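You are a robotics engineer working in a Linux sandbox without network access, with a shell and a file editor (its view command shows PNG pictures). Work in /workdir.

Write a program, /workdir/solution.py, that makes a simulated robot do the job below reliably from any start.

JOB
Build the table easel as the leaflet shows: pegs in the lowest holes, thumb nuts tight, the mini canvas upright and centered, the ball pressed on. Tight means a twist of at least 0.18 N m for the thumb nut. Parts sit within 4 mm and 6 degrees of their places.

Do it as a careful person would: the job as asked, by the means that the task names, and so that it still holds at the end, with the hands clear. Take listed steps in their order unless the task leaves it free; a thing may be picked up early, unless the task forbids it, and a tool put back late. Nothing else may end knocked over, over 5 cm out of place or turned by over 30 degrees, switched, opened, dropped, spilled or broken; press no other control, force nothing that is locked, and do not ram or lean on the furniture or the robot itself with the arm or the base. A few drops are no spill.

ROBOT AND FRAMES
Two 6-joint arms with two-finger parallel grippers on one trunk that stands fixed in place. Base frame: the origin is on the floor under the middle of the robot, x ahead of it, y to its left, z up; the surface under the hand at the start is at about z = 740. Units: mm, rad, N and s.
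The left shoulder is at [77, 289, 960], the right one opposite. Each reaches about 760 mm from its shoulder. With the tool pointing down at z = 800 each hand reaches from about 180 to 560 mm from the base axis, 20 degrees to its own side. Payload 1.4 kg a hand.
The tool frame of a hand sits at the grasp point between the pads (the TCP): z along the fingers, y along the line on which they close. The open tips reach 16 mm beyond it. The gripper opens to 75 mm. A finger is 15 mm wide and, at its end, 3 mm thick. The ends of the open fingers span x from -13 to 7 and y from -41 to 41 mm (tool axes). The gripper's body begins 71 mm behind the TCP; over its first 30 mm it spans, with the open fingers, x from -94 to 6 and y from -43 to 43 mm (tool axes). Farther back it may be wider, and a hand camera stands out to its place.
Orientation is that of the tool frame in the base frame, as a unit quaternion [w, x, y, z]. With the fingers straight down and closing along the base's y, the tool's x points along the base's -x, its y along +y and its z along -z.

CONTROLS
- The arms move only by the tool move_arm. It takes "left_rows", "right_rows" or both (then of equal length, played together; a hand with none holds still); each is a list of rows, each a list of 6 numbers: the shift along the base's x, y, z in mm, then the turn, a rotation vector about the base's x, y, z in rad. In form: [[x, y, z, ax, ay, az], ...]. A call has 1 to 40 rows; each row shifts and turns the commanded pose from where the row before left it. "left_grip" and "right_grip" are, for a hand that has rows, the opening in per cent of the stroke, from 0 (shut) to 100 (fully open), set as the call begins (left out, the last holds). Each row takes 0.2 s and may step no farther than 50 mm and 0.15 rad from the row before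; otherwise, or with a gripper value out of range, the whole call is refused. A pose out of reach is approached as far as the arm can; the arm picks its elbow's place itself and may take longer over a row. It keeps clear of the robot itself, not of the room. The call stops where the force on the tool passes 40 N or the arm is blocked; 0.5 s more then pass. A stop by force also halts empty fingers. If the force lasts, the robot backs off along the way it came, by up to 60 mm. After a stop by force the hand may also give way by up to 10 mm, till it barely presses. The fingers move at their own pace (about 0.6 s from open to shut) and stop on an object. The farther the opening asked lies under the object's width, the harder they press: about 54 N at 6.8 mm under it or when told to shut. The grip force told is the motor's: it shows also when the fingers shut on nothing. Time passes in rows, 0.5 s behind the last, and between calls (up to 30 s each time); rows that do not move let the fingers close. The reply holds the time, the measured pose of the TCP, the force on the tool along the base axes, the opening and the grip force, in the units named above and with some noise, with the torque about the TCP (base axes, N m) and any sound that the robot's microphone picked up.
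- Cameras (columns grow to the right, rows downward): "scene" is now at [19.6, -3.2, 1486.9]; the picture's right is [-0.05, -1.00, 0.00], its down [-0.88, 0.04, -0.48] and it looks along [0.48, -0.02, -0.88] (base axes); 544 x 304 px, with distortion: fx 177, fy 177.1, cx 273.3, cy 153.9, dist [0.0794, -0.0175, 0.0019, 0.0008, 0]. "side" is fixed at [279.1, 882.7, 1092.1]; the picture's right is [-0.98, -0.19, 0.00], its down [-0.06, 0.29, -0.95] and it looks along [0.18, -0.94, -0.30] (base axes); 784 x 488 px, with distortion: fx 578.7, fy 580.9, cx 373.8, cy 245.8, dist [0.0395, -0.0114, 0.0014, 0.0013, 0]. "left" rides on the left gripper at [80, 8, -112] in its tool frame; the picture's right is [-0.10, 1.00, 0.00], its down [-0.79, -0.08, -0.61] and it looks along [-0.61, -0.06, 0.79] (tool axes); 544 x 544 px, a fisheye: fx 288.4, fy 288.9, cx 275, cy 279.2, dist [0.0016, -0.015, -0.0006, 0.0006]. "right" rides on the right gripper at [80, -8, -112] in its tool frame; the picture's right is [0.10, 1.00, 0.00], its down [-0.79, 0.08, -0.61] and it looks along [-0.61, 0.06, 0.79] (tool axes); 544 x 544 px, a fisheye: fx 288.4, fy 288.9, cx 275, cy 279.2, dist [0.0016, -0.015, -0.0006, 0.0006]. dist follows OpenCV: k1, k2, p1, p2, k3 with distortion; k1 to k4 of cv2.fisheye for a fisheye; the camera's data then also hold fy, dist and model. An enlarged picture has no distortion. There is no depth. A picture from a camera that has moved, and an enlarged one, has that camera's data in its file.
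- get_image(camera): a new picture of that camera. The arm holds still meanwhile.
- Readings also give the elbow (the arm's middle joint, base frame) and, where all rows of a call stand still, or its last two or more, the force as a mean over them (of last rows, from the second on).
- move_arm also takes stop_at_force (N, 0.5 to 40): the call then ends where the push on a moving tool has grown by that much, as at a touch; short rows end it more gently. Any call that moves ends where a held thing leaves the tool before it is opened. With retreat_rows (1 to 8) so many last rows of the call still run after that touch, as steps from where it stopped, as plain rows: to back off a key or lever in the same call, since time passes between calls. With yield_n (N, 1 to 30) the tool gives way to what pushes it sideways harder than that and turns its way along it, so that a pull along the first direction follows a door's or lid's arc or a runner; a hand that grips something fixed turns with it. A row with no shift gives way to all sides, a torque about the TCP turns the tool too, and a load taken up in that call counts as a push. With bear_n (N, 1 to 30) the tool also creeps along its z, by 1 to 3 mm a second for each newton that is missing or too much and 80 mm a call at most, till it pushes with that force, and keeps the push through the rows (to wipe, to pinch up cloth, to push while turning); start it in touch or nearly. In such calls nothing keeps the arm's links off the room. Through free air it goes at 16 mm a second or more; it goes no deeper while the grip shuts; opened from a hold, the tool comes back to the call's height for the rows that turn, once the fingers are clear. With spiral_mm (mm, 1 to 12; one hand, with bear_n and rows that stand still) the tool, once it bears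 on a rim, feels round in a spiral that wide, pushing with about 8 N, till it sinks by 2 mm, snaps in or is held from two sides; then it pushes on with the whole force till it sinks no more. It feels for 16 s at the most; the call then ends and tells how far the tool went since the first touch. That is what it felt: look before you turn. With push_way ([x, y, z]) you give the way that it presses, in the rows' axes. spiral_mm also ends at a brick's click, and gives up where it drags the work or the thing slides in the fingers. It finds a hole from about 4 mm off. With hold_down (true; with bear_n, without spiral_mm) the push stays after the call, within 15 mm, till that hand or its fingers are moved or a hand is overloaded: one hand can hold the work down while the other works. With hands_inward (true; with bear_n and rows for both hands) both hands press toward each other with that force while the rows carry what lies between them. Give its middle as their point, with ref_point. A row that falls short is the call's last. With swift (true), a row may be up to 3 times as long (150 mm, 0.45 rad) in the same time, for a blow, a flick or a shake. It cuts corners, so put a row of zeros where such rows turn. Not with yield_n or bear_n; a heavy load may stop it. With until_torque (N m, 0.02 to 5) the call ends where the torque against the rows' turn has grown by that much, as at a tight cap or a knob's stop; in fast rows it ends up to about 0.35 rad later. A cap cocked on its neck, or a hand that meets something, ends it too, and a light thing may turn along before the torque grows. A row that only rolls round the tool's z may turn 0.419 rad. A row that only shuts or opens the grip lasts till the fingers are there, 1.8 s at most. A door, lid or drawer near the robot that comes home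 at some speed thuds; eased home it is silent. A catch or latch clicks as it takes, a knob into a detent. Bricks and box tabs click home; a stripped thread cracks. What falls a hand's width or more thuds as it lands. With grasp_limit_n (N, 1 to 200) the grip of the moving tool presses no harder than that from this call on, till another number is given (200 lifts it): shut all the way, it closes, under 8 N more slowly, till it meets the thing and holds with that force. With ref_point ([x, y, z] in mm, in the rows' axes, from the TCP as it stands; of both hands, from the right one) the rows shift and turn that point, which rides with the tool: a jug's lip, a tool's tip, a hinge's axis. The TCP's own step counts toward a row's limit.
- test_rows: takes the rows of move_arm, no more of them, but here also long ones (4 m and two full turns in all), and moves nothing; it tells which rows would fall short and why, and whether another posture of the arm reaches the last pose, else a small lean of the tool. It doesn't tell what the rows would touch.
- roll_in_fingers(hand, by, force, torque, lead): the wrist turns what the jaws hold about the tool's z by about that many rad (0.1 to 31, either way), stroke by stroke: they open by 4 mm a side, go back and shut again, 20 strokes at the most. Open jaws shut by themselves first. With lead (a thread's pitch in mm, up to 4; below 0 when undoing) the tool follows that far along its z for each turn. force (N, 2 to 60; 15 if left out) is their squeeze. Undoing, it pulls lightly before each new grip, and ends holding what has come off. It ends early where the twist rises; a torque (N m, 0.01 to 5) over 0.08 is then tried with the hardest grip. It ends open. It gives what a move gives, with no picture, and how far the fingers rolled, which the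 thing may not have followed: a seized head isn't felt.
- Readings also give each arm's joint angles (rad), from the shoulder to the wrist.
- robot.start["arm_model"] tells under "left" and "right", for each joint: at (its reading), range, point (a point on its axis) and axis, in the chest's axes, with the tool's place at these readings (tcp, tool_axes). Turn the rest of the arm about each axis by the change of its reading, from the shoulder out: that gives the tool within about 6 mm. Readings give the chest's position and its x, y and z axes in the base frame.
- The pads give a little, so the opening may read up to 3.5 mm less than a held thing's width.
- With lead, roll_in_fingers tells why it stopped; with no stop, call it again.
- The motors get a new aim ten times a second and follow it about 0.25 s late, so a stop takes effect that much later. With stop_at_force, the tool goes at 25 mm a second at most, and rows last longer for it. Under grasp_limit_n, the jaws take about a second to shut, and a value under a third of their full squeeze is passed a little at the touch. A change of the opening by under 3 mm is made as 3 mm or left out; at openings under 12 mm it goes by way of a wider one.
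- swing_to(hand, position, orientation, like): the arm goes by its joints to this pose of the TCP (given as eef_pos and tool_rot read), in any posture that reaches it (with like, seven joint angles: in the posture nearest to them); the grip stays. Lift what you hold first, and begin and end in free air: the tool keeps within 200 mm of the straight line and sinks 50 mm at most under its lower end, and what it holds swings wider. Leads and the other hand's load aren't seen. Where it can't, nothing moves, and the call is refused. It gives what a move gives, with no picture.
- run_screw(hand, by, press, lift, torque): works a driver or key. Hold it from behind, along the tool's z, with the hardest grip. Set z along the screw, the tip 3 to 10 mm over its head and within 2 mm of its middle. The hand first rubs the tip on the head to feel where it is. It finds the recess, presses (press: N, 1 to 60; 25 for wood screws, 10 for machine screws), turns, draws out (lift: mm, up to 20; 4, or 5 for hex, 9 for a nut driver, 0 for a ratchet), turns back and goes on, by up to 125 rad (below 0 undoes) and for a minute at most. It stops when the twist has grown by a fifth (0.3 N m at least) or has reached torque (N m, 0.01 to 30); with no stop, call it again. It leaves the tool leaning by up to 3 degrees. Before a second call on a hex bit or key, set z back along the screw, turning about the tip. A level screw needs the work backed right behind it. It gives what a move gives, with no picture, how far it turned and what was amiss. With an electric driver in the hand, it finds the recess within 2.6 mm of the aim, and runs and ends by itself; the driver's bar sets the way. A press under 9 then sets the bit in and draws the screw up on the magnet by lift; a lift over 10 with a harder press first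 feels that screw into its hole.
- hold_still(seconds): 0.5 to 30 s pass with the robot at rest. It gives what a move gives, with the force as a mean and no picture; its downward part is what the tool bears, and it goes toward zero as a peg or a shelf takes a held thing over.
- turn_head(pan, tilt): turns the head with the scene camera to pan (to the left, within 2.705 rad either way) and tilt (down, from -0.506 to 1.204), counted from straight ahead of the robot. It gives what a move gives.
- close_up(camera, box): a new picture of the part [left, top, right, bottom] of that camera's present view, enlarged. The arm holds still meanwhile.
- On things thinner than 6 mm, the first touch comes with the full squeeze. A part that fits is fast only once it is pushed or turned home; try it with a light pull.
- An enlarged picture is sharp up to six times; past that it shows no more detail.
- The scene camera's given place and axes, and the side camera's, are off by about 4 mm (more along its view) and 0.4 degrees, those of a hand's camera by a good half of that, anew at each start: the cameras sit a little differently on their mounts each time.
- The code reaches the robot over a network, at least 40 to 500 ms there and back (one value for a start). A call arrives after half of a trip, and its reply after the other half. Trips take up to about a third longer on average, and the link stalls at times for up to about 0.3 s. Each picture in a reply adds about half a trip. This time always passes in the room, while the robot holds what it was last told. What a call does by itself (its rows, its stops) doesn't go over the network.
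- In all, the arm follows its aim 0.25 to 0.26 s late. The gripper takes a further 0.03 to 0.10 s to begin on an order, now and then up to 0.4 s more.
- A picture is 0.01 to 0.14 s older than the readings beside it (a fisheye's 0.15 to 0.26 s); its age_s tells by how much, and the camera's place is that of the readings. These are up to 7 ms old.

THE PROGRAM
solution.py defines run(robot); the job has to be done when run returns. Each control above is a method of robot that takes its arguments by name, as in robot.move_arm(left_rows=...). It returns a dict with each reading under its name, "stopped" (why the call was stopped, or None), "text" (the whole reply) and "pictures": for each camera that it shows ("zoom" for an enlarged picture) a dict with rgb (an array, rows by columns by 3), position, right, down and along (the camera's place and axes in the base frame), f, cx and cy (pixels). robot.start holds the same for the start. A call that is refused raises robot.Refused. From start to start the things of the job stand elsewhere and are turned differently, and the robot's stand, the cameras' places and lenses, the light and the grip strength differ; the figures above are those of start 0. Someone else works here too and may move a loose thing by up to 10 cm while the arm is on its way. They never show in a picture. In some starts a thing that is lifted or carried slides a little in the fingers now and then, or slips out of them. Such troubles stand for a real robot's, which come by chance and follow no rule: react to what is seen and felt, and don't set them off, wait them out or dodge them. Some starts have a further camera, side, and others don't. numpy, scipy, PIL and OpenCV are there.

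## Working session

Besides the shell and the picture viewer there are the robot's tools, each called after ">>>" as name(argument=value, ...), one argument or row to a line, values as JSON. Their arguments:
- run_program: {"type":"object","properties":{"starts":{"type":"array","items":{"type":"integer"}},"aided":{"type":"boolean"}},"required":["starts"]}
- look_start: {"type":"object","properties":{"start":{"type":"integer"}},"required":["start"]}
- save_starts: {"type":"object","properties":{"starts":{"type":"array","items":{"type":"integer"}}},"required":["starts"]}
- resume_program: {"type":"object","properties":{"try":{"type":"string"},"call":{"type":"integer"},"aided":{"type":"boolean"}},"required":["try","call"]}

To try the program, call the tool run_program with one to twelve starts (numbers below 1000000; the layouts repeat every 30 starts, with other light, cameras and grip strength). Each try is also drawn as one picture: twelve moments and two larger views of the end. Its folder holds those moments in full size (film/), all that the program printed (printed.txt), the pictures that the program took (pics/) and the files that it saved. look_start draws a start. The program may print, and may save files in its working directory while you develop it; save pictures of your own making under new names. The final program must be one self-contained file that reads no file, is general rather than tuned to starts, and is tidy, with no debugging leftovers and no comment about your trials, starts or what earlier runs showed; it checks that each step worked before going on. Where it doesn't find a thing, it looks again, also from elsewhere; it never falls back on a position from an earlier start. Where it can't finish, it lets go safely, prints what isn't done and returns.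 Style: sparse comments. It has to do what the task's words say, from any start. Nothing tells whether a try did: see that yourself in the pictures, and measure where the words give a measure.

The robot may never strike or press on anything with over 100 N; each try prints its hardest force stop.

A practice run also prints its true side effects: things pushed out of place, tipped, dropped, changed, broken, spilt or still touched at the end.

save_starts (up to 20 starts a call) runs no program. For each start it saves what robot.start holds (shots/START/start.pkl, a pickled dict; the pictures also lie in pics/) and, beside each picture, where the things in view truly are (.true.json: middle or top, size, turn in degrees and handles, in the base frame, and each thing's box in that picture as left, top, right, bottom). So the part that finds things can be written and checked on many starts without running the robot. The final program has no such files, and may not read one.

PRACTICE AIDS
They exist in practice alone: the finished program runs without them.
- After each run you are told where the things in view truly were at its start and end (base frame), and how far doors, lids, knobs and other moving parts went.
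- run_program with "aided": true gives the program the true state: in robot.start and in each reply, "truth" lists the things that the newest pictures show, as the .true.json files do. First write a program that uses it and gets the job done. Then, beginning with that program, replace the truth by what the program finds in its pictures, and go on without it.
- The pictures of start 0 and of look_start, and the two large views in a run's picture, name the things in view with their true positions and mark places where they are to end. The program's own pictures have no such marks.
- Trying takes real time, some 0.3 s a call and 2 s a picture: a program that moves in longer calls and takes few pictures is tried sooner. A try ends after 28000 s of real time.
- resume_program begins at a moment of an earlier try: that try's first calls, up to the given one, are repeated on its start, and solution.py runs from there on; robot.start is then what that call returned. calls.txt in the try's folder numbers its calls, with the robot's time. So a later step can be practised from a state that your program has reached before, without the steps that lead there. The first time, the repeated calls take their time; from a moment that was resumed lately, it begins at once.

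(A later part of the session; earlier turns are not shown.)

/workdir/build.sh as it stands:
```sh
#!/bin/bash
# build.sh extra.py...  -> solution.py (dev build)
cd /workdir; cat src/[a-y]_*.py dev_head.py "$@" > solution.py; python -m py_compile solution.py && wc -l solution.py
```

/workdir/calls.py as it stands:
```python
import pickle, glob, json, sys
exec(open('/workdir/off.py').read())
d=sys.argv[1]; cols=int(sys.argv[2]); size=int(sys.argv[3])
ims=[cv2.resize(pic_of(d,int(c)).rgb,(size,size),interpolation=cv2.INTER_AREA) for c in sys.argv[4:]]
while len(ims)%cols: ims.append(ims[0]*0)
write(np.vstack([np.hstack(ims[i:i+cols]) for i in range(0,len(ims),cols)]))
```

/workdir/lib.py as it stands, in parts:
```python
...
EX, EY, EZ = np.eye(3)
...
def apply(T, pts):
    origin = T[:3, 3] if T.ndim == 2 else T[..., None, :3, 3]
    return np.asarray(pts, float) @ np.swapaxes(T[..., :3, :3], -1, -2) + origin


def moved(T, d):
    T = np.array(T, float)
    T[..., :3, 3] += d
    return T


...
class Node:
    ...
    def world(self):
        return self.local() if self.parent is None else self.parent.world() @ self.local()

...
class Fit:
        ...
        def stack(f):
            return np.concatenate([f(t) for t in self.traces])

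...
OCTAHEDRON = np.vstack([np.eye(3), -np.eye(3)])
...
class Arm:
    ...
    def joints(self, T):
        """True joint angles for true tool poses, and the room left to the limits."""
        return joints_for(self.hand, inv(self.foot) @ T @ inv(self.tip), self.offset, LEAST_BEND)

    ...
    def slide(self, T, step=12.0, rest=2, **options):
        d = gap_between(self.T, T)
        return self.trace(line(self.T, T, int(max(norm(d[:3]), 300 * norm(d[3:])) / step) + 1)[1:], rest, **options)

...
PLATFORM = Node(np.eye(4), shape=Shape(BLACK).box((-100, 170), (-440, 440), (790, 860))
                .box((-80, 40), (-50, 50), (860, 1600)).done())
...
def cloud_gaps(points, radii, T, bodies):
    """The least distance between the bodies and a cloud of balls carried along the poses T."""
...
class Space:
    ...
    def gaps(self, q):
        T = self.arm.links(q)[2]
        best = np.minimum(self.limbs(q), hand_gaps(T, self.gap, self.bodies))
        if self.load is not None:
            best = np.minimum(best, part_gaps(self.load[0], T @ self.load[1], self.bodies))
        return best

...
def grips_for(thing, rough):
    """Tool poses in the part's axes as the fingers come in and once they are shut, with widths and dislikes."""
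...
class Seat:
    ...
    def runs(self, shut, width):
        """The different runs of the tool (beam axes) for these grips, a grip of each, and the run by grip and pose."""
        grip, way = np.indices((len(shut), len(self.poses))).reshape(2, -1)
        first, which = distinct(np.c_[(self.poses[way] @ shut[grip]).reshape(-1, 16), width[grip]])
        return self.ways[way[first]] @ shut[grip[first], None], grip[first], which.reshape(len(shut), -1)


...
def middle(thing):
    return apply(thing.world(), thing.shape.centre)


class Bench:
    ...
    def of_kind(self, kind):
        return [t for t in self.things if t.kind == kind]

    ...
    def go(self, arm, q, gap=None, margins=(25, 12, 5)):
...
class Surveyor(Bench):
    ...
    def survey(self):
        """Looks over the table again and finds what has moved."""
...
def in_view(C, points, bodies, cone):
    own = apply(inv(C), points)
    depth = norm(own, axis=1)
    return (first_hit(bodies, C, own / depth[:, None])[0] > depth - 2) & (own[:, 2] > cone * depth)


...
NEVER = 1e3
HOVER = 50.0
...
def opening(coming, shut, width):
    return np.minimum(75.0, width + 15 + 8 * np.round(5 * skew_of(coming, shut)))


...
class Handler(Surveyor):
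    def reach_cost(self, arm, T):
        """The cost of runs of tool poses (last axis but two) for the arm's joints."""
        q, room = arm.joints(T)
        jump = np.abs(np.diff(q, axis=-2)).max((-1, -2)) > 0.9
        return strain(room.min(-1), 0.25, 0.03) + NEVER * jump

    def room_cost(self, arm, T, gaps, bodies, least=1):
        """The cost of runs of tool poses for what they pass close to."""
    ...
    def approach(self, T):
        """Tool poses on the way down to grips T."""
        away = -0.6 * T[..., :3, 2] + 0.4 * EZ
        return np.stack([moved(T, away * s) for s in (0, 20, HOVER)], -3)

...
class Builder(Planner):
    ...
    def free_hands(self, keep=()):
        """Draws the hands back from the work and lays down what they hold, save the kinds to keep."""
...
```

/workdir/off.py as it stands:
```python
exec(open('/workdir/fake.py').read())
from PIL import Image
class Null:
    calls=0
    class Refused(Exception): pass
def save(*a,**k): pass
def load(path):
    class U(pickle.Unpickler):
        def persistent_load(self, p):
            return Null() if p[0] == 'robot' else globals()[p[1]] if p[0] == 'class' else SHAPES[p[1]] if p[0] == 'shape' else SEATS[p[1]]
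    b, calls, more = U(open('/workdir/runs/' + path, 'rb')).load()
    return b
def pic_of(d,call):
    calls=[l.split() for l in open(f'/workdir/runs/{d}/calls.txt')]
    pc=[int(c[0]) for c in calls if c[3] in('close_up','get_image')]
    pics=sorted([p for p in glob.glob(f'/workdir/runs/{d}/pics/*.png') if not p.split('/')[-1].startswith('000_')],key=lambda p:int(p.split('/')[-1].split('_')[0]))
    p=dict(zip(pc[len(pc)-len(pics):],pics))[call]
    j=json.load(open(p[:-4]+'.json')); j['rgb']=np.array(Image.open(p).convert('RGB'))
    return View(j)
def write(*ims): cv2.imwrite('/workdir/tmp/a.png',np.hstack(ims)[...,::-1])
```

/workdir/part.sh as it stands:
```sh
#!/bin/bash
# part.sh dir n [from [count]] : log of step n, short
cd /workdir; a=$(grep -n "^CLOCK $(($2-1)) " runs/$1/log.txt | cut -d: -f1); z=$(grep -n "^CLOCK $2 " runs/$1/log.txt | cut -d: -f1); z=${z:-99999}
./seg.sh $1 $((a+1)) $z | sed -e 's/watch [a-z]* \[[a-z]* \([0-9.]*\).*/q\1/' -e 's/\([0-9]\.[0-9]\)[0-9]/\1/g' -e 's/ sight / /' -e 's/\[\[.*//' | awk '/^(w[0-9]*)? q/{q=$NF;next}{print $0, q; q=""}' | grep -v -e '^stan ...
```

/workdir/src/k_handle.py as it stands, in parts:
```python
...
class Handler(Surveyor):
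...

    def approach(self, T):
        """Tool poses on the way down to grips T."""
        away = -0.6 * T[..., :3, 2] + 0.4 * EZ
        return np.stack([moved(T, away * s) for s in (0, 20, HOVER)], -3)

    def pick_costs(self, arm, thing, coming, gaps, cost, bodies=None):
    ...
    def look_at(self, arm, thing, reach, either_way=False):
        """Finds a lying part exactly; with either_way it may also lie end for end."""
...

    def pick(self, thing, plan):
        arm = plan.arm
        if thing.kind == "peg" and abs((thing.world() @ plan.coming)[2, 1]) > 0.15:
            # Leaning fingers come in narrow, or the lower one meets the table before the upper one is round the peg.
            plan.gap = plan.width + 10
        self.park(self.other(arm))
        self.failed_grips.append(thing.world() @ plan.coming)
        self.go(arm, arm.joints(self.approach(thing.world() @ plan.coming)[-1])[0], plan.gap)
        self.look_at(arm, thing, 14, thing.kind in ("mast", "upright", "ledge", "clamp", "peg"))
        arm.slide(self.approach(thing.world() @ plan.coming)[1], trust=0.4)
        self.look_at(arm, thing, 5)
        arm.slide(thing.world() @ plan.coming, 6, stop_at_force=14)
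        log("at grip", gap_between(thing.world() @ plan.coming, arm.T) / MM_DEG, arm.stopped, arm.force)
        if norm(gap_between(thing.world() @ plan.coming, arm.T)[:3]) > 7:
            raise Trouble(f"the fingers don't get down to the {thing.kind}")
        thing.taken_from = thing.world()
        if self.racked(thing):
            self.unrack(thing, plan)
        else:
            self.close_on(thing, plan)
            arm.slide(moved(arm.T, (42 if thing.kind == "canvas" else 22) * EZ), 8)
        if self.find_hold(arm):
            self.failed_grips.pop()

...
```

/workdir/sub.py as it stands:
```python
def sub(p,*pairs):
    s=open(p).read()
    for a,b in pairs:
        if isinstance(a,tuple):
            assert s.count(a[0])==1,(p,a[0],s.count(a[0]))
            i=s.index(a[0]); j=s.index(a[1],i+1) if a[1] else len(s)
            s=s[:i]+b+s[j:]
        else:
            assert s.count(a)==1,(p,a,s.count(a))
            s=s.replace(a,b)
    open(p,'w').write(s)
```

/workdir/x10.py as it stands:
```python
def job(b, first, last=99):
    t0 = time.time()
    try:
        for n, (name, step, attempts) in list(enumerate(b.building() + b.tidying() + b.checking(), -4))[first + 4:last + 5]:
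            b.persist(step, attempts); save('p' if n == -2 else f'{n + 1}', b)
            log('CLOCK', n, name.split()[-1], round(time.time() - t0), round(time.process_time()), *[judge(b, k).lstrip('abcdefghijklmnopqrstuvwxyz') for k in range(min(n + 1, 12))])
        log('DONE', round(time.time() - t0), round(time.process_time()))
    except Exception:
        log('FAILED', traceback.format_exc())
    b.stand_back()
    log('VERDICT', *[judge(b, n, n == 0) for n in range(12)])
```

View /workdir/tmp/a.png

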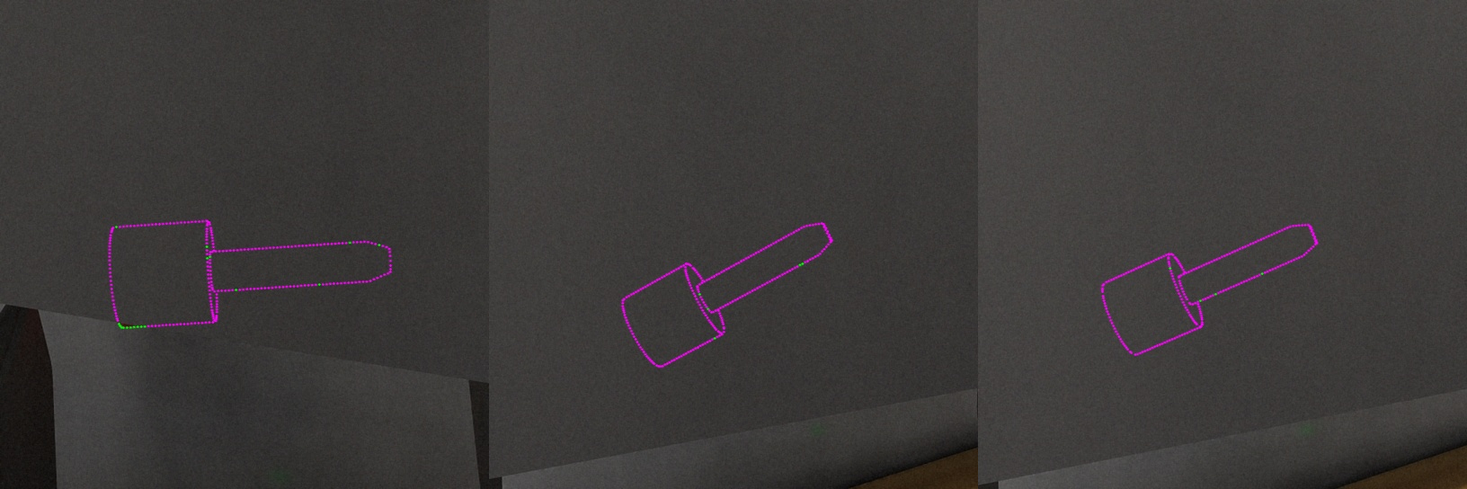

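```bash
cd /workdir; grep -n "PLATFORM" src/*.py | cut -c1-170; grep -n -A8 "^PLATFORM" src/h_plan.py; sed -n 1,139p src/h_plan.py
```

```text
src/h_plan.py:6:PLATFORM = Node(np.eye(4), shape=Shape(BLACK).box((-100, 170), (-440, 440), (790, 860))
src/h_plan.py:63:        self.bodies = [b for b in bodies if b is not arm.held] + [PLATFORM]
src/j_survey.py:34:        plot.unknown |= plot.outline(PLATFORM.shape.hulls[:1], np.eye(4))
src/j_survey.py:178:        bodies = self.things + self.fixtures + [PLATFORM]
src/j_survey.py:179:        for body in self.fixtures + [PLATFORM]:
src/j_survey.py:212:        centre, others, options = middle(thing), [t for t in self.things if t is not thing] + [PLATFORM], []
src/k_handle.py:46:            clear = np.minimum(hand_gaps(flat, gap, bodies + [PLATFORM], 5),
src/k_handle.py:75:                found[k] += 7 * (cloud_gaps(sight_line, np.zeros(16), runs[k, step], bodies + [PLATFORM]) < 2)
src/m_site.py:87:                    clear = np.minimum(limbs, hand_gaps(poses, gaps[k].max(), fixed + [PLATFORM], NEVER))
6:PLATFORM = Node(np.eye(4), shape=Shape(BLACK).box((-100, 170), (-440, 440), (790, 860))
7-                .box((-80, 40), (-50, 50), (860, 1600)).done())
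8-LIMB_RADII = np.r_[np.full(6, 55.0), np.linspace(52, 42, 7), 38, 38]
9-BULK_POINTS = np.array([(-44, 0, -130), (-44, 0, -70), (-10, 0, -15), (88, 0, -117), (35, 0, -122)], float)
10-BULK_RADII = np.array([45.0, 72, 52, 26, 22])
11-
12-
13-def limb_balls(arm, P, A):
14-    upper, fore = np.linspace(0, 1, 7)[:6, None], np.linspace(0, 1, 7)[:, None]


# ---------------------------------------------------------------- room to move

FAR = 45.0
PLATFORM = Node(np.eye(4), shape=Shape(BLACK).box((-100, 170), (-440, 440), (790, 860))
                .box((-80, 40), (-50, 50), (860, 1600)).done())
LIMB_RADII = np.r_[np.full(6, 55.0), np.linspace(52, 42, 7), 38, 38]
BULK_POINTS = np.array([(-44, 0, -130), (-44, 0, -70), (-10, 0, -15), (88, 0, -117), (35, 0, -122)], float)
BULK_RADII = np.array([45.0, 72, 52, 26, 22])


def limb_balls(arm, P, A):
    upper, fore = np.linspace(0, 1, 7)[:6, None], np.linspace(0, 1, 7)[:, None]
    return np.concatenate([P[:, 1:2] * (1 - upper) + P[:, 2:3] * upper, P[:, 2:3] * (1 - fore) + P[:, 3:4] * fore,
                           P[:, 4:5], P[:, 4:5] + 60 * SIDE[arm.hand] * A[:, 4:5]], 1)


def ball_gaps(a, ra, b, rb):
    return (norm(a[:, :, None] - b[:, None], axis=-1) - ra[:, None] - rb).min((1, 2))


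def cloud_gaps(points, radii, T, bodies):
    """The least distance between the bodies and a cloud of balls carried along the poses T."""
    best, middle = np.full(len(T), FAR), (points.min(0) + points.max(0)) / 2
    size, centres = (norm(points - middle, axis=1) + radii).max(), apply(T, [middle])[:, 0]
    for body in bodies:
        back, shape = inv(body.world()), body.shape
        c = apply(back, centres)
        near = np.flatnonzero(norm(np.maximum(0, np.maximum(shape.low - c, c - shape.high)), axis=1) < size + FAR)
        for k in batches(len(near), 100000 // len(points)):
            own = apply(back @ T[near[k]], points)
            boxed = np.maximum(shape.low - own, own - shape.high)
            boxed = np.maximum(np.maximum(boxed[..., 0], boxed[..., 1]), boxed[..., 2]) - radii
            i, j = np.nonzero(boxed < FAR)
            if i.size:
                exact = np.maximum(shape.distance(own[i, j]) - radii[j], boxed[i, j])
                np.minimum.at(best, near[k[i]], exact)
    return best


def table_gaps(points, radii, T):
    return (T[:, 2, :3] @ points.T - radii).min(1) + T[:, 2, 3] - TABLE


def hand_gaps(T, gap, bodies, tip_grace=0.0):
    points = HAND_POINTS + np.outer(HAND_SLIDE * gap, EY)
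    best = cloud_gaps(points, HAND_RADII, T, bodies)
    return np.minimum(best, table_gaps(points, HAND_RADII - tip_grace * (points[:, 2] > -12), T))


def part_gaps(kind, T, bodies, table=True):
    points = CLOUDS[kind]
    best = cloud_gaps(points, np.zeros(len(points)), T, bodies)
    return np.minimum(best, table_gaps(points, 0, T)) if table else best


class Space:
    """What one arm has to keep clear of, as it is now or with the given opening and load."""

    def __init__(self, arm, other, bodies, gap, load=None, other_q=None):
        self.arm, self.gap, self.load = arm, gap, load
        self.bodies = [b for b in bodies if b is not arm.held] + [PLATFORM]
        self.other = None
        if other is not None:
            P, A, T = other.links(other.q[None] if other_q is None else other_q)
            self.other = np.concatenate([limb_balls(other, P, A), apply(T, BULK_POINTS)], 1).reshape(1, -1, 3)
            self.other_radii = np.tile(np.r_[LIMB_RADII, BULK_RADII], len(T)) + 15

    def limbs(self, q):
        P, A, T = self.arm.links(q)
        balls, bulk = limb_balls(self.arm, P, A), apply(T, BULK_POINTS)
        best = np.minimum((balls[..., 2] - LIMB_RADII).min(1) - TABLE,
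                          ball_gaps(bulk, BULK_RADII, balls[:, :10], LIMB_RADII[:10]))
        # Close to the arm's first axis, the wrist can't be steered by poses.
        best = np.minimum(best, ((P[:, 4] - P[:, 0]) * (P[:, 1] - P[:, 0])).sum(1) / 20 - 70)
        for body in self.bodies:
            own = apply(inv(body.world()), balls[:, 3:])
            boxed = norm(np.maximum(0, np.maximum(body.shape.low - own, own - body.shape.high)), axis=-1)
            if (boxed - LIMB_RADII[3:]).min() < FAR:
                exact = np.maximum(body.shape.distance(own.reshape(-1, 3)).reshape(boxed.shape), boxed)
                best = np.minimum(best, (exact - LIMB_RADII[3:]).min(1))
        if self.other is not None:
            best = np.minimum(best, ball_gaps(np.concatenate([balls, bulk], 1), np.r_[LIMB_RADII, BULK_RADII],
                                              self.other, self.other_radii))
        if self.load is not None:
            points = apply(T @ self.load[1], CLOUDS[self.load[0]][::6])
            best = np.minimum(best, ball_gaps(points, np.zeros(points.shape[1]), balls[:, :13], LIMB_RADII[:13]))
            if self.other is not None:
                best = np.minimum(best, ball_gaps(points, np.zeros(points.shape[1]), self.other, self.other_radii))
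        return best

    def gaps(self, q):
        T = self.arm.links(q)[2]
        best = np.minimum(self.limbs(q), hand_gaps(T, self.gap, self.bodies))
        if self.load is not None:
            best = np.minimum(best, part_gaps(self.load[0], T @ self.load[1], self.bodies))
        return best

    def route(self, goal, margin=25.0, effort=400):
        """Corners of a joint path to the goal; the margin shrinks only near its two ends."""
        ends = np.array([self.arm.q, goal])
        spare = self.gaps(ends) - 1.5

        def free(a, b):
            q = a + (b - a) * np.linspace(0, 1, int(np.abs(b - a).max() / 0.03) + 2)[1:, None]
            need = np.minimum(margin, (spare + 70 * norm(q[:, None] - ends, axis=-1)).min(1))
            return all((self.gaps(q[k::4]) >= need[k::4]).all() for k in (2, 0, 1, 3) if k < len(q))

        if free(*ends):
            return [goal]
        rng = np.random.default_rng(0)
        low, high = Q_LOW + self.arm.offset + 0.08, Q_HIGH + self.arm.offset - 0.08
        low[2] = 0.55
        trees = [[(ends[0], None)], [(ends[1], None)]]
        for i in range(effort):
            side = i % 2
            aim = ends[0] + rng.uniform() * (goal - ends[0]) + rng.normal(size=6) * rng.uniform(0.15, 0.9)
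            aim[1] -= 0.25 * rng.uniform()
            aim = np.clip(aim, low, high)
            twig = min(trees[side], key=lambda t: norm(t[0] - aim))
            aim = twig[0] + (aim - twig[0]) * min(1.0, rng.uniform(0.3, 1.5) / norm(aim - twig[0]))
            if not free(twig[0], aim):
                continue
            trees[side].append((aim, twig))
            meet = min(trees[1 - side], key=lambda t: norm(t[0] - aim))
            if free(aim, meet[0]):
                halves = [[], []]
                for half, twig in ((halves[side], trees[side][-1]), (halves[1 - side], meet)):
                    while twig is not None:
                        half.append(twig[0])
                        twig = twig[1]
                corners, path = halves[0][::-1] + halves[1], [0]
                while path[-1] < len(corners) - 1:
                    at = path[-1]
                    path.append(next(j for j in range(len(corners) - 1, at, -1)
                                     if j == at + 1 or free(corners[at], corners[j])))
                return [corners[j] for j in path[1:]]
        return None
```

```bash
cd /workdir; python calls.py 077_start308 4 380 64 83 85 95 98; grep -h "^SITE\|HEMMED" runs/*_start{8,38,68,98,128,158,188}/log.txt 2>/dev/null | head -20; ls -d runs/*_start{8,38,68,98,128,158,188} 2>/dev/null
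```

```text
SITE [324.5   0.  740. ] 150.0 23.797901042342986
SITE [324.5   0.  740. ] 150.0 23.796152357706436
SITE [324.5   0.  740. ] 150.0 24.256625597064808
SITE [324.5   0.  740. ] 150.0 24.253566622242847
HEMMED peg
HEMMED peg
HEMMED peg
HEMMED peg
HEMMED peg
HEMMED peg
HEMMED peg
SITE [324.5  25.  740. ] 165.0 24.939517572756255
HEMMED peg
HEMMED peg
SITE [324.5  25.  740. ] 165.0 24.835856978161498
HEMMED peg
HEMMED peg
SITE [324.5  25.  740. ] 165.0 24.90136302495262
HEMMED peg
HEMMED peg
runs/017_start38
runs/018_start8
runs/029_start8
runs/032_start8
runs/033_start8
runs/036_start8
runs/039_start8
runs/047_start8
runs/048_start8
runs/063_start158
runs/064_start158
runs/065_start158
runs/066_start158
runs/070_start188Traceback (most recent call last):
  File "/workdir/calls.py", line 4, in <module>
    ims=[cv2.resize(pic_of(d,int(c)).rgb,(size,size),interpolation=cv2.INTER_AREA) for c in sys.argv[4:]]
                    ~~~~~~^^^^^^^^^^
  File "<string>", line 17, in pic_of
KeyError: 64
```

```bash
cd /workdir; sed -n 52,66p runs/077_start308/calls.txt | tr '\n' ';'; python calls.py 077_start308 4 380 83 85 95 98; cat > t_tmp.py <<'E'
exec(open('/workdir/off.py').read())
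b=load('077_start308/state_t85.pkl')
print('edge',b.edge)
peg=min(b.of_kind('peg'),key=lambda t:middle(t)[0]); print(middle(peg), peg.world()[:3,:3].round(2))
b.failed_grips=[]
coming, shut, width, dislike = grips_for(peg, True)
for arm in b.arms:
    T=peg.world(); runs=b.approach(T@coming); gaps=opening(coming,shut,width)
    reach=b.reach_cost(arm,runs); k=np.flatnonzero(reach<NEVER)
    bodies=[t for t in b.things if t is not peg]+b.fixtures
    room=b.room_cost(arm,runs[k],gaps[k],bodies)
    blocked=[]
    for step,beyond in ((0,0),(1,20),(2,HOVER)):
        sl=np.linspace(arm.lens.T[:3,3],beyond*EZ,16)
        blocked.append(cloud_gaps(sl,np.zeros(16),runs[k,step],bodies+[PLATFORM]))
    tot=dislike[k]+reach[k]+room
    print(arm.hand,len(k),(tot<NEVER).sum())
    for i in np.argsort(tot)[:14]:
        G=runs[k[i],0]
        print(round(tot[i],1),round(dislike[k[i]],1),round(reach[k[i]],1),round(room[i],1),width[k[i]],'z',G[:3,2].round(2),'x',G[:3,0].round(2),[round(x[i]) for x in blocked], apply(runs[k[i],1],arm.lens.T[:3,3]).round())
    ok=(tot<NEVER)&(blocked[1]>2)&(blocked[2]>2)
    print('unblocked',ok.sum())
    for i in np.flatnonzero(ok)[np.argsort(tot[ok])[:6]]:
        G=runs[k[i],0]
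        print(round(tot[i],1),round(dislike[k[i]],1),round(reach[k[i]],1),round(room[i],1),width[k[i]],'z',G[:3,2].round(2),'x',G[:3,0].round(2),[round(x[i]) for x in blocked], apply(runs[k[i],1],arm.lens.T[:3,3]).round())
E
python t_tmp.py
```

```text
52 156.2 s close_up;53 156.3 s close_up;54 156.4 s close_up;55 156.5 s close_up;56 164.2 s move_arm;57 164.2 s get_image;58 170.1 s move_arm;59 176.9 s move_arm;60 176.9 s get_image;61 183.8 s move_arm;62 187.5 s move_arm;63 187.5 s get_image;64 191.3 s move_arm;65 212.3 s move_arm;66 212.4 s get_image;edge 186.0
[183.85  57.82 747.04] [[ 0.97 -0.   -0.25]
 [ 0.25  0.    0.97]
 [-0.   -1.    0.  ]]
left 164 5
5.5 4.4 0.0 1.1 38.0 z [-0.25 -0.06 -0.97] x [-0.94 -0.24  0.26] [-14, -10, -6] [143.  56. 906.]
7.2 4.1 0.0 3.1 38.0 z [-0.13 -0.03 -0.99] x [-0.96 -0.25  0.13] [-22, -18, -13] [125.  51. 898.]
7.6 4.6 0.0 3.0 38.0 z [-0.37 -0.1  -0.92] x [-0.89 -0.23  0.38] [-3, 1, 5] [163.  61. 910.]
8.7 8.5 0.0 0.3 38.0 z [-0.13  0.02 -0.99] x [-0.98  0.13  0.13] [-21, -17, -12] [126.  74. 898.]
8.9 8.8 0.0 0.1 38.0 z [-0.26  0.03 -0.97] x [-0.96  0.13  0.26] [-13, -9, -5] [146.  71. 906.]
1000.7 0.7 0.0 1000.0 14.0 z [ 0.  0. -1.] x [-0.25  0.97  0.  ] [7, 9, 10] [176. 119. 889.]
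1000.7 0.7 0.0 1000.0 14.0 z [ 0.  0. -1.] x [-0.25  0.97  0.  ] [6, 8, 9] [176. 123. 889.]
1001.1 1.1 0.0 1000.0 14.0 z [ 0.03 -0.13 -0.99] x [-0.25  0.96 -0.13] [3, 4, 7] [172. 136. 878.]
1001.1 1.1 0.0 1000.0 14.0 z [-0.03  0.13 -0.99] x [-0.25  0.96  0.13] [11, 12, 13] [180. 105. 898.]
1001.1 1.1 0.0 1000.0 14.0 z [ 0.03 -0.13 -0.99] x [-0.25  0.96 -0.13] [2, 3, 6] [171. 139. 878.]
1001.1 1.1 0.0 1000.0 14.0 z [-0.03  0.13 -0.99] x [-0.25  0.96  0.13] [11, 12, 14] [181. 102. 898.]
1001.4 1.4 0.0 1000.0 14.0 z [ 0.06 -0.25 -0.97] x [-0.24  0.94 -0.26] [-1, 0, 3] [168. 151. 866.]
1001.4 1.4 0.0 1000.0 14.0 z [-0.06  0.25 -0.97] x [-0.24  0.94  0.26] [15, 16, 16] [185.  86. 906.]
1001.4 1.4 0.0 1000.0 14.0 z [ 0.06 -0.25 -0.97] x [-0.24  0.94 -0.26] [-2, -1, 2] [168. 154. 866.]
unblocked 0
right 153 5
5.5 4.4 0.0 1.1 38.0 z [-0.25 -0.06 -0.97] x [-0.94 -0.24  0.26] [-12, -7, -4] [148.  41. 900.]
7.2 4.1 0.0 3.1 38.0 z [-0.13 -0.03 -0.99] x [-0.96 -0.25  0.13] [-23, -19, -14] [129.  36. 893.]
7.7 4.6 0.1 3.0 38.0 z [-0.37 -0.1  -0.92] x [-0.89 -0.23  0.38] [-1, 3, 6] [167.  45. 905.]
8.7 8.5 0.0 0.3 38.0 z [-0.13  0.02 -0.99] x [-0.98  0.13  0.13] [-25, -21, -14] [125.  58. 893.]
8.9 8.8 0.0 0.1 38.0 z [-0.26  0.03 -0.97] x [-0.96  0.13  0.26] [-14, -10, -6] [144.  55. 900.]
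1000.7 0.7 0.0 1000.0 14.0 z [ 0.  0. -1.] x [ 0.25 -0.97  0.  ] [21, 21, 21] [214. -29. 884.]
1000.7 0.7 0.0 1000.0 14.0 z [ 0.  0. -1.] x [ 0.25 -0.97  0.  ] [20, 20, 20] [213. -26. 884.]
1001.1 1.1 0.0 1000.0 14.0 z [ 0.03 -0.13 -0.99] x [ 0.25 -0.96  0.13] [20, 21, 20] [210. -12. 893.]
1001.1 1.1 0.0 1000.0 14.0 z [-0.03  0.13 -0.99] x [ 0.25 -0.96 -0.13] [21, 21, 21] [217. -41. 874.]
1001.1 1.1 0.0 1000.0 14.0 z [ 0.03 -0.13 -0.99] x [ 0.25 -0.96  0.13] [20, 20, 20] [209.  -9. 893.]
1001.1 1.1 0.0 1000.0 14.0 z [-0.03  0.13 -0.99] x [ 0.25 -0.96 -0.13] [22, 22, 22] [218. -45. 874.]
1001.4 1.4 0.0 1000.0 14.0 z [ 0.06 -0.25 -0.97] x [ 0.24 -0.94  0.26] [20, 20, 19] [205.   6. 900.]
1001.4 1.4 0.0 1000.0 14.0 z [-0.06  0.25 -0.97] x [ 0.24 -0.94 -0.26] [22, 22, 21] [221. -56. 861.]
1001.4 1.4 0.0 1000.0 14.0 z [ 0.06 -0.25 -0.97] x [ 0.24 -0.94  0.26] [19, 19, 19] [204.   9. 900.]
unblocked 1
7.7 4.6 0.1 3.0 38.0 z [-0.37 -0.1  -0.92] x [-0.89 -0.23  0.38] [-1, 3, 6] [167.  45. 905.]
```

View /workdir/tmp/a.png

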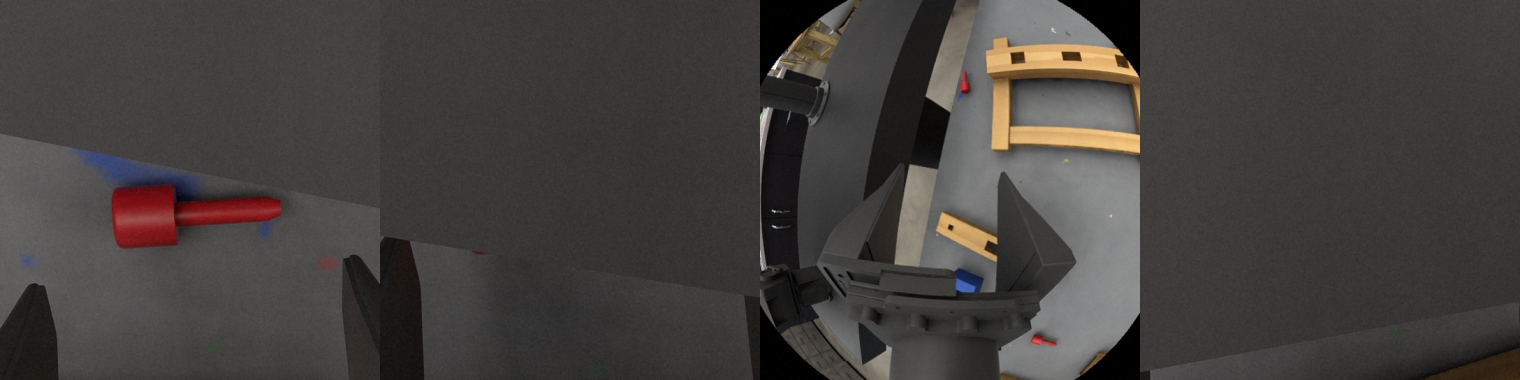

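```bash
cd /workdir; python - <<'E'
from sub import sub
sub('src/k_handle.py',("""    def approach(self, T):
        \"\"\"Tool poses on the way down to grips T.\"\"\"
        away = -0.6 * T[..., :3, 2] + 0.4 * EZ
        return np.stack([moved(T, away * s) for s in (0, 20, HOVER)], -3)
""","""    def approach(self, T, heights=(0, 20, HOVER)):
        \"\"\"Tool poses on the way down to grips T.\"\"\"
        away = -0.6 * T[..., :3, 2] + 0.4 * EZ
        return np.stack([moved(T, away * s) for s in heights], -3)
"""),("""    def pick(self, thing, plan):
        arm = plan.arm
""","""    def pick(self, thing, plan):
        def in_sight(T):
            return in_view(T @ arm.lens.T, middle(thing) + 10 * OCTAHEDRON, [PLATFORM], 0).all()

        arm = plan.arm
"""),("""        self.go(arm, arm.joints(self.approach(thing.world() @ plan.coming)[-1])[0], plan.gap)
        self.look_at(arm, thing, 14, thing.kind in ("mast", "upright", "ledge", "clamp", "peg"))
        arm.slide(self.approach(thing.world() @ plan.coming)[1], trust=0.4)
        self.look_at(arm, thing, 5)
""","""        hovers = self.approach(thing.world() @ plan.coming, np.arange(HOVER, 180, 20))
        self.go(arm, arm.joints(next(filter(in_sight, hovers), hovers[0]))[0], plan.gap)
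        self.look_at(arm, thing, 14, thing.kind in ("mast", "upright", "ledge", "clamp", "peg"))
        arm.slide(self.approach(thing.world() @ plan.coming)[1], trust=0.4)
        if in_sight(arm.T):
            self.look_at(arm, thing, 5)
"""))
E
cat > x26.py <<'E'
def run(robot):
    b, more = load(robot, '077_start308/state_t85.pkl')
    b.free_hands(); b.survey()
    job(b, -1, 3)
E
./build.sh x10.py x26.py; ./part.sh 077_start311 0 2>/dev/null | head -5; grep -n -e ^MISS -e ^STIR -e ^JAM -e '#' -e ^CLOCK -e ^TROUBLE runs/077_start311/log.txt | cut -c1-170 | head -50
```

```text
3186 solution.py
DIRECT upright left 0.8  
look upright 0.0 [0.0 0.0 0.0] [ 2.7 0. 0. -0. 0.9 -0. ] [-0. -0.1 -0.0 0.0 0. -0.0] 
w1TROUBLE the upright isnt where it was  
SAVED t105 call 105 
 merit upright 1.822360164506404 
2:CLOCK -4 ready 4 1
111:CLOCK -3 bearings 102 16
127:CLOCK -2 parts 107 18
153:CLOCK -1 down 234 42
157:TROUBLE the upright isn't where it was 
206:CLOCK 0 upright 297 48 [0,1,0]
234:CLOCK 1 upright 347 52 [0,1,0] [0,2,0]
262:CLOCK 2 peg 395 57 [0,2,0] [0,2,0] [1,-1,0]
301:CLOCK 3 peg 456 68 [0,2,0] [0,2,0] [1,-1,0] [0,0,0]
327:STIR
331:MISS
341:STIR
345:MISS
355:STIR
359:MISS
369:STIR
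373:MISS
386:JAM
392:JAM
396:JAM
397:   # 375 move_arm stopped in row 3 (right hand): the force on the tool passed its limit at 43 N (the readings are from after the stop); the commanded pose is now the 
403:CLOCK 4 ledge 603 79 [0,-1,0] [0,0,0] [1,-2,0] [0,-1,0] [0,0,-1]
427:STIR
443:STIR
450:JAM
454:JAM
458:JAM
472:CLOCK 5 rail 749 100 [0,1,0] [0,1,0] [-1,0,0] [0,0,0] [0,1,-1] [0,2,1]
528:   # 559 move_arm stopped in row 23 (right hand): the torque grew by the amount asked; the commanded pose is now the measured one
533:   # 562 move_arm stopped in row 15 (right hand): the torque grew by the amount asked; the commanded pose is now the measured one
540:CLOCK 6 nut 917 109 [0,0,0] [0,1,0] [0,-1,0] [0,0,0] [0,1,-1] [-1,1,1] [0,1,1]
599:   # 637 move_arm stopped in row 23 (right hand): the torque grew by the amount asked; the commanded pose is now the measured one
604:   # 640 move_arm stopped in row 13 (right hand): the torque grew by the amount asked; the commanded pose is now the measured one
611:CLOCK 7 nut 1098 119 [1,1,0] [0,1,0] [0,-1,0] [0,-1,0] [0,0,-1] [-1,1,1] [0,1,1] [0,1,1]
654:CLOCK 8 mast 1169 127 [0,1,0] [0,1,0] [0,-1,0] [0,-1,0] [0,0,-1] [-1,1,1] [1,1,1] [0,1,1] [0,2,0]
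694:CLOCK 9 canvas 1223 138 [1,1,0] [0,0,0] [0,-1,0] [0,-1,0] [0,0,-1] [-1,1,1] [0,0,1] [0,0,1] [0,2,0] [0,3,-1]
728:CLOCK 10 clamp 1282 146 [1,1,0] [0,0,0] [0,-1,0] [0,-1,0] [0,0,-1] [-1,1,1] [0,1,1] [0,1,1] [0,2,0] [0,3,-1] [0,2,-1]
762:   # 818 move_arm heard: snap
771:CLOCK 11 ball 1345 154 [1,1,0] [0,0,0] [0,-1,0] [0,-1,0] [0,0,-1] [-1,1,1] [0,1,1] [0,1,1] [0,2,0] [0,3,-1] [0,2,-1] [0,3,-1]
774:CLOCK 12 back 1345 154 [1,1,0] [0,0,0] [0,-1,0] [0,-1,0] [0,0,-1] [-1,1,1] [0,1,1] [0,1,1] [0,2,0] [0,3,-1] [0,2,-1] [0,3,-1]
792:CLOCK 13 canvas 1364 163 [1,1,0] [0,0,0] [0,-2,0] [0,-1,0] [0,0,-1] [-1,1,1] [0,1,1] [0,1,1] [0,2,0] [0,3,-1] [0,2,-1] [0,2,-1]
802:CLOCK 14 clamp 1372 167 [1,1,0] [0,0,0] [0,-2,0] [0,-1,0] [0,0,-1] [-1,1,1] [0,1,1] [0,1,1] [0,2,0] [0,3,-1] [0,2,-1] [0,2,-1]
812:CLOCK 15 ball 1378 171 [1,1,0] [0,0,0] [0,-2,0] [0,-1,0] [0,0,-1] [-1,1,1] [0,1,1] [0,1,1] [0,2,0] [0,3,-1] [0,2,-1] [0,2,-1]
```

>>> resume_program(
  try="077_start308",
  call=85,
  aided=true,
)

```text
start 308: the program ran to its end; ended at 677 s after 234 calls; force stops 0; side effects: none; picture: runs/078_start308/film.png
truly, at the start (base frame, mm): easel base middle [336.0, 140.0, 764.0], turned -171.0 degrees; easel upright middle [284.0, 445.0, 748.0], turned -1.0 degrees; ledge peg middle [188.0, 57.0, 747.0], turned 15.0 degrees; easel upright middle [360.0, 410.0, 748.0], turned -24.0 degrees; ledge peg middle [397.0, -271.0, 747.0], turned -88.0 degrees; canvas ledge middle [347.0, -32.0, 750.0], turned 173.0 degrees; cross rail middle [285.0, -159.0, 748.0], turned -6.0 degrees; easel mast middle [236.0, 414.0, 746.0], turned -4.0 degrees; mini canvas middle [582.0, 366.0, 821.0], turned -84.0 degrees; canvas clamp middle [517.0, -300.0, 753.0],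 turned 179.0 degrees; thumb nut middle [581.0, -156.0, 747.0], turned 120.0 degrees; thumb nut middle [315.0, -395.0, 747.0], turned 10.0 degrees; mast ball middle [516.0, 10.0, 751.0], turned 67.0 degrees; peg holder middle [260.0, -250.0, 755.0], turned -90.0 degrees; wine charm box middle [280.0, -690.0, 753.0], turned -82.0 degrees; brush box middle [390.0, -730.0, 751.0], turned -92.0 degrees
truly, at the end (base frame, mm): easel base middle [332.0, 24.0, 764.0], turned 165.0 degrees; easel upright middle [271.0, 50.0, 848.0], turned -15.0 degrees; ledge peg middle [400.0, 29.0, 803.0], turned 161.0 degrees; easel upright middle [397.0, 17.0, 848.0], turned -15.0 degrees; ledge peg middle [275.0, 62.0, 803.0], turned 162.0 degrees; canvas ledge middle [480.0, -399.0, 750.0], turned -176.0 degrees; cross rail middle [285.0, -159.0, 748.0], turned -6.0 degrees; easel mast middle [236.0, 414.0, 746.0], turned -4.0 degrees; mini canvas middle [582.0, 366.0, 821.0], turned -84.0 degrees; canvas clamp middle [517.0, -300.0, 753.0], turned 179.0 degrees; thumb nut middle [581.0, -156.0, 747.0], turned 120.0 degrees; thumb nut middle [315.0, -395.0, 747.0], turned 10.0 degrees; mast ball middle [516.0, 10.0, 751.0], turned 67.0 degrees; wine charm box middle [280.0, -690.0, 753.0], turned -82.0 degrees; peg holder middle [260.0, -250.0, 755.0], turned -90.0 degrees; brush box middle [390.0, -730.0, 751.0], turned -92.0 degrees
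```

```bash
cd /workdir; grep -e '^look peg' -e '^at grip' -e TROUBLE -e VERDICT runs/078_start308/log.txt | cut -c1-150 | head -8; sed -n 302,403p runs/077_start311/log.txt | cut -c1-200
```

```text
look peg 0.91 [1.4  0.71 1.36] [ 1.26  0.    0.52  0.    0.32 -0.  ] [ 0.02 -0.03  0.13 -0.01 -0.   -0.  ]
at grip [-0.05  0.74 -0.15  0.07 -0.08 -0.11] None [0.09 0.42 1.53]
at grip [-0.53 -0.02  0.31 -0.34  0.28  0.16] None [-1.16  0.21  1.27]
TROUBLE the left arm was stopped: stopped in row 6 (left hand): the held thing left the tool; the commanded pose is now the measured one 
at grip [-0.   -0.85  0.96 -0.15  0.28  0.12] None [-0.18  0.16  1.46]
at grip [-0.59  0.13  0.31  0.09  0.15  0.02] None [-0.19 -0.48  1.49]
at grip [ 0.68 -0.16  0.5  -0.09  0.07 -0.37] None [-0.03 -0.57  1.73]
look peg 0.91 [1.4  0.64 1.36] [-0.89  0.    1.19 -0.   -1.46  0.  ] [-0.02  0.04 -0.31 -0.   -0.01  0.  ]
DIRECT ledge right 3.46 [[1.0, 0.0, 0.0, 44.0], [-0.0, -1.0, 0.0, 0.0], [0.0, -0.0, -1.0, 20.0]]
look ledge 0.98 [1.5  0.76 1.46] [-0.09  0.98  0.    0.    0.   -0.24] [-0.    0.04  0.63  0.03 -0.02 -0.01]
look ledge 0.94 [1.46] [-0.06 -0.    0.    0.    0.   -0.05] [ 0.04 -0.01 -0.69  0.11  0.06 -0.  ]
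at grip [ 0.43  0.29  1.38  0.34 -0.13  0.06] None [-0.74 -0.17  1.35]
shut 55.7 56 [-0.33 -0.05  0.96]
hold ledge 0.96 [ 0.05  0.11 -1.1  -1.08  0.28 -0.01] 55.7
line up [0.83]
hold ledge 0.91 [ 0.05  0.11 -0.01 -0.81 -0.12 -0.03] 55.7
eye 717 21 2.54 271 [-0.17 -0.97 -0.17] [ 0.67 -0.08 -0.74]
   watch ledge 0.91 0.89 [('ledge', 0.91), ('base', 0.89), ('upright', 0.93), ('upright', 0.84), ('peg', 0.85), ('peg', 0.66)] [array([-0.12,  0.52, -0.15,  0.11, -0.11, -0.13]), array([-0.94, -0.12, 
     shown 23
 sight [  0.13   1.21 146.31   0.96  -0.6    1.6 ] at 99.4 [-0.19 -0.21 -0.44]
SAVED 4h284 call 284
   watch ledge 0.92 0.79 [('ledge', 0.92), ('base', 0.85), ('upright', 0.96), ('upright', 0.91), ('peg', 0.0), ('peg', 0.0)] [array([-0.33,  0.2 ,  0.96,  0.24,  0.05, -0.08]), array([-1.29, -1.13,  0
     shown 24
 sight [ -0.7    0.4  102.09   0.5   -0.24  -1.26] at 99.4 [ 2.3  1.9 -1.9]
   watch ledge 0.92 0.79 [('ledge', 0.92), ('base', 0.86), ('upright', 0.93), ('upright', 0.89), ('peg', 0.0), ('peg', 0.0)] [array([ 0.02, -0.03,  0.55,  0.06,  0.05,  0.05]), array([-0.35, -0.42,  0
     shown 25
 sight [ -0.07   0.82 101.17   0.09  -0.13  -0.88] at 99.4 [-0.4  1.2 -2.2]
   watch ledge 0.93 0.79 [('ledge', 0.93), ('base', 0.87), ('upright', 0.97), ('upright', 0.9), ('peg', 0.0), ('peg', 0.0)] [array([-0.02,  0.15, -0.03,  0.11, -0.11,  0.04]), array([-0.23, -0.07,  0.
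     shown 26
 sight [ -0.39  -0.11 101.92  -0.08   0.     0.02] at 99.4 [1.8 2.4 0.6]
   watch ledge 0.91 0.81 [('ledge', 0.92), ('base', 0.87), ('upright', 0.95), ('upright', 0.91), ('peg', 0.0), ('peg', 0.0)] [array([-0.13,  0.4 , -0.73,  0.11, -0.06,  0.01]), array([ 0.17,  0.54, -0
     shown 27
 sight [-0.99 -1.15 98.99 -0.11  0.81  0.84] at 99.4 [2.9 1.7 4. ]
STIR
   watch ledge 0.92 0.78 [('ledge', 0.93), ('base', 0.86), ('upright', 0.96), ('upright', 0.89), ('peg', 0.0), ('peg', 0.0)] [array([0.01, 0.25, 0.02, 0.16, 0.07, 0.02]), array([ 0.22,  0.34,  0.12,  
     shown 28
 sight [-0.73 -0.74 97.8  -0.17  1.49  0.47] at 99.4 [2.02 2.03 0.98]
MISS
   watch ledge 0.92 0.76 [('ledge', 0.91), ('base', 0.85), ('upright', 0.97), ('upright', 0.92), ('peg', 0.0), ('peg', 0.0)] [array([ 0.14, -0.17,  0.53, -0.09,  0.01, -0.02]), array([-0.3 , -0.52,  0
     shown 29
 sight [ -0.08   1.53 102.61   0.15  -0.28  -0.82] at 99.4 [0.6 0.7 0. ]
   watch ledge 0.92 0.81 [('ledge', 0.92), ('base', 0.87), ('upright', 0.97), ('upright', 0.91), ('peg', 0.0), ('peg', 0.0)] [array([-0.28, -0.12, -0.12, -0.06,  0.02,  0.03]), array([-0.37, -0.12, -0
     shown 30
 sight [ -0.24  -0.28 102.12  -0.23  -0.18  -0.1 ] at 99.4 [-1.5 -1.5 -2.4]
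   watch ledge 0.92 0.78 [('ledge', 0.92), ('base', 0.86), ('upright', 0.93), ('upright', 0.92), ('peg', 0.0), ('peg', 0.0)] [array([ 0.08,  0.18, -0.35, -0.07, -0.06,  0.03]), array([ 0.24,  0.31, -0
     shown 31
 sight [-0.83 -1.39 98.47 -0.36  1.54  0.3 ] at 99.4 [1.8 1.4 4.9]
STIR
   watch ledge 0.93 0.83 [('ledge', 0.94), ('base', 0.89), ('upright', 0.95), ('upright', 0.91), ('peg', 0.0), ('peg', 0.0)] [array([-0.05,  0.21, -0.04,  0.14, -0.04,  0.04]), array([ 0.01,  0.24,  0
     shown 32
 sight [-0.54 -1.27 97.65  0.25  2.6   0.9 ] at 99.4 [1.93 2.62 3.85]
MISS
   watch ledge 0.93 0.74 [('ledge', 0.93), ('base', 0.85), ('upright', 0.96), ('upright', 0.88), ('peg', 0.0), ('peg', 0.0)] [array([ 0.34,  0.17,  0.6 , -0.1 ,  0.04, -0.02]), array([-0.24, -0.61,  0
     shown 33
 sight [ -2.08  -0.66 102.15  -0.36  -0.55  -0.48] at 99.4 [-3.5 -4.9 -2.8]
   watch ledge 0.93 0.76 [('ledge', 0.93), ('base', 0.85), ('upright', 0.97), ('upright', 0.91), ('peg', 0.0), ('peg', 0.0)] [array([-0.28, -0.47,  0.63, -0.03,  0.08,  0.05]), array([-0.17, -0.06, -0
     shown 34
 sight [ -1.1   -1.47 102.04   0.01  -0.32  -0.43] at 99.4 [-1.  -1.7 -1.7]
   watch ledge 0.93 0.81 [('ledge', 0.94), ('base', 0.88), ('upright', 0.95), ('upright', 0.91), ('peg', 0.0), ('peg', 0.0)] [array([-0.09,  0.1 , -0.9 , -0.02, -0.06, -0.05]), array([ 0.13,  0.37, -0
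     shown 35
 sight [-1.75 -1.96 99.07  0.59  0.56  0.4 ] at 99.4 [0.8 0.4 3.4]
STIR
   watch ledge 0.91 0.81 [('ledge', 0.93), ('base', 0.87), ('upright', 0.95), ('upright', 0.9), ('peg', 0.0), ('peg', 0.0)] [array([-0.09, -0.01, -0.06,  0.16, -0.01, -0.01]), array([ 0.1 ,  0.25, -0.
     shown 36
 sight [-1.22 -1.76 97.17  0.21  3.15  0.75] at 99.4 [0.5  0.71 1.13]
MISS
   watch ledge 0.69 0.76 [('ledge', 0.79), ('base', 0.86), ('upright', 0.96), ('upright', 0.85), ('peg', 0.0), ('peg', 0.0)] [array([ 0.02, -0.1 ,  1.22, -0.12, -0.  , -0.02]), array([-0.31, -0.49,  0
     shown 37
 sight [ -0.1    0.4  103.32  -2.11  -0.54   0.02] at 99.4 [ 1.  -0.1 -0.7]
   watch ledge 0.88 0.74 [('ledge', 0.9), ('base', 0.86), ('upright', 0.97), ('upright', 0.85), ('peg', 0.0), ('peg', 0.0)] [array([ 0.16,  0.05, -0.35, -0.08,  0.04, -0.01]), array([-0.05, -0.2 ,  0.
     shown 38
 sight [  2.63  -0.62 103.08   0.43  -0.36   0.02] at 99.4 [-1.4 -1.4 -0.9]
   watch ledge 0.92 0.78 [('ledge', 0.94), ('base', 0.86), ('upright', 0.95), ('upright', 0.88), ('peg', 0.0), ('peg', 0.0)] [array([ 0.15,  0.18, -0.72,  0.08,  0.04, -0.05]), array([ 0.47,  0.42, -0
     shown 39
 sight [ 1.66 -1.56 98.08  0.59  1.48 -0.07] at 99.4 [-1.7 -1.6  2.2]
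STIR
   watch ledge 0.92 0.8 [('ledge', 0.92), ('base', 0.88), ('upright', 0.97), ('upright', 0.88), ('peg', 0.0), ('peg', 0.0)] [array([-0.4 , -0.18, -0.49,  0.05, -0.09,  0.09]), array([-0.1 ,  0.45, -0.
     shown 40
 sight [ 0.56 -0.55 96.1  -0.13  3.53 -0.04] at 99.4 [-1.33 -1.11  1.74]
MISS
   watch ledge 0.92 0.81 [('ledge', 0.92), ('base', 0.89), ('upright', 0.95), ('upright', 0.87), ('peg', 0.0), ('peg', 0.0)] [array([0.23, 0.13, 1.07, 0.04, 0.2 , 0.05]), array([ 0.06, -0.3 ,  0.44,  
     shown 41
 sight [ -2.2    2.7  101.69  -0.5   -1.     0.05] at 99.4 [ 2.3  1.8 -0.6]
   watch ledge 0.92 0.75 [('ledge', 0.92), ('base', 0.88), ('upright', 0.96), ('upright', 0.85), ('peg', 0.0), ('peg', 0.0)] [array([-0.3 ,  0.  ,  0.15, -0.02, -0.03,  0.02]), array([-0.38, -0.12,  0
     shown 42
 sight [ -0.82   1.14 101.73  -0.57  -0.3    0.47] at 99.4 [-0.8 -0.8 -1. ]
   watch ledge 0.93 0.79 [('ledge', 0.94), ('base', 0.89), ('upright', 0.96), ('upright', 0.83), ('peg', 0.0), ('peg', 0.0)] [array([ 0.33,  0.23, -0.38,  0.15, -0.04, -0.05]), array([ 0.39,  0.23,  0
     shown 43
 sight [-0.42 -0.35 97.22  0.73 -0.02 -0.29] at 99.4 [3.7 3.  0.5]
   watch ledge 0.9 0.82 [('ledge', 0.95), ('base', 0.9), ('upright', 0.92), ('upright', 0.86), ('peg', 0.88), ('peg', 0.8)] [array([ 0.35,  0.84, -2.48, -0.04, -0.21,  0.07]), array([0.07, 0.49, 0.18,
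     shown 44
 sight [-1.21  0.27 15.93  1.16  3.09 -0.54] at 10 [-5.6 -4.2 20.8]
JAM
   watch ledge 0.43 0.72 [('ledge', 0.58), ('base', 0.88), ('upright', 0.66), ('upright', 0.72), ('peg', 0.87), ('peg', 0.81)] [array([-1.38,  0.11,  0.33,  0.36,  0.21,  0.29]), array([-0.74,  1.26, 
     shown 45
   watch ledge 0.87 0.8 [('ledge', 0.93), ('base', 0.9), ('upright', 0.92), ('upright', 0.84), ('peg', 0.89), ('peg', 0.8)] [array([ 0.27,  1.42, -4.51, -0.31, -0.24, -0.04]), array([-0.75,  0.7 ,  0.
     shown 46
 sight [-0.94  0.74 17.43  1.04  1.97 -0.6 ] at 10 [-8.4  -3.78 26.39]
JAM
   watch ledge 0.89 0.82 [('ledge', 0.93), ('base', 0.91), ('upright', 0.92), ('upright', 0.85), ('peg', 0.9), ('peg', 0.8)] [array([ 0.16,  1.42, -2.32, -0.36, -0.21, -0.11]), array([-0.41,  0.83,  0
     shown 47
 sight [-0.91  0.36 17.36  1.1   2.11 -0.69] at 10 [-9.91 -2.95 34.73]
JAM
   # 375 move_arm stopped in row 3 (right hand): the force on the tool passed its limit at 43 N (the readings are from after the stop); the commanded pose is now the measured one
   rivals [23.12  0.    3.    6.    9.   12.  ] [0.43 1.14 0.82 0.76 0.74 0.68]
   watch ledge 0.87 0.83 [('ledge', 0.9), ('base', 0.85), ('upright', 0.88), ('upright', 0.87), ('peg', 0.43), ('peg', 0.75)] [array([-0.28, -2.41,  6.02,  0.51,  0.43,  0.26]), array([ 1.37, -0.53, -
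     shown 48
 seated [-0.28 -0.08 -0.81  2.7  -0.23 -0.19]
SAVED 5 call 382
CLOCK 4 ledge 603 79 [0,-1,0] [0,0,0] [1,-2,0] [0,-1,0] [0,0,-1]
```

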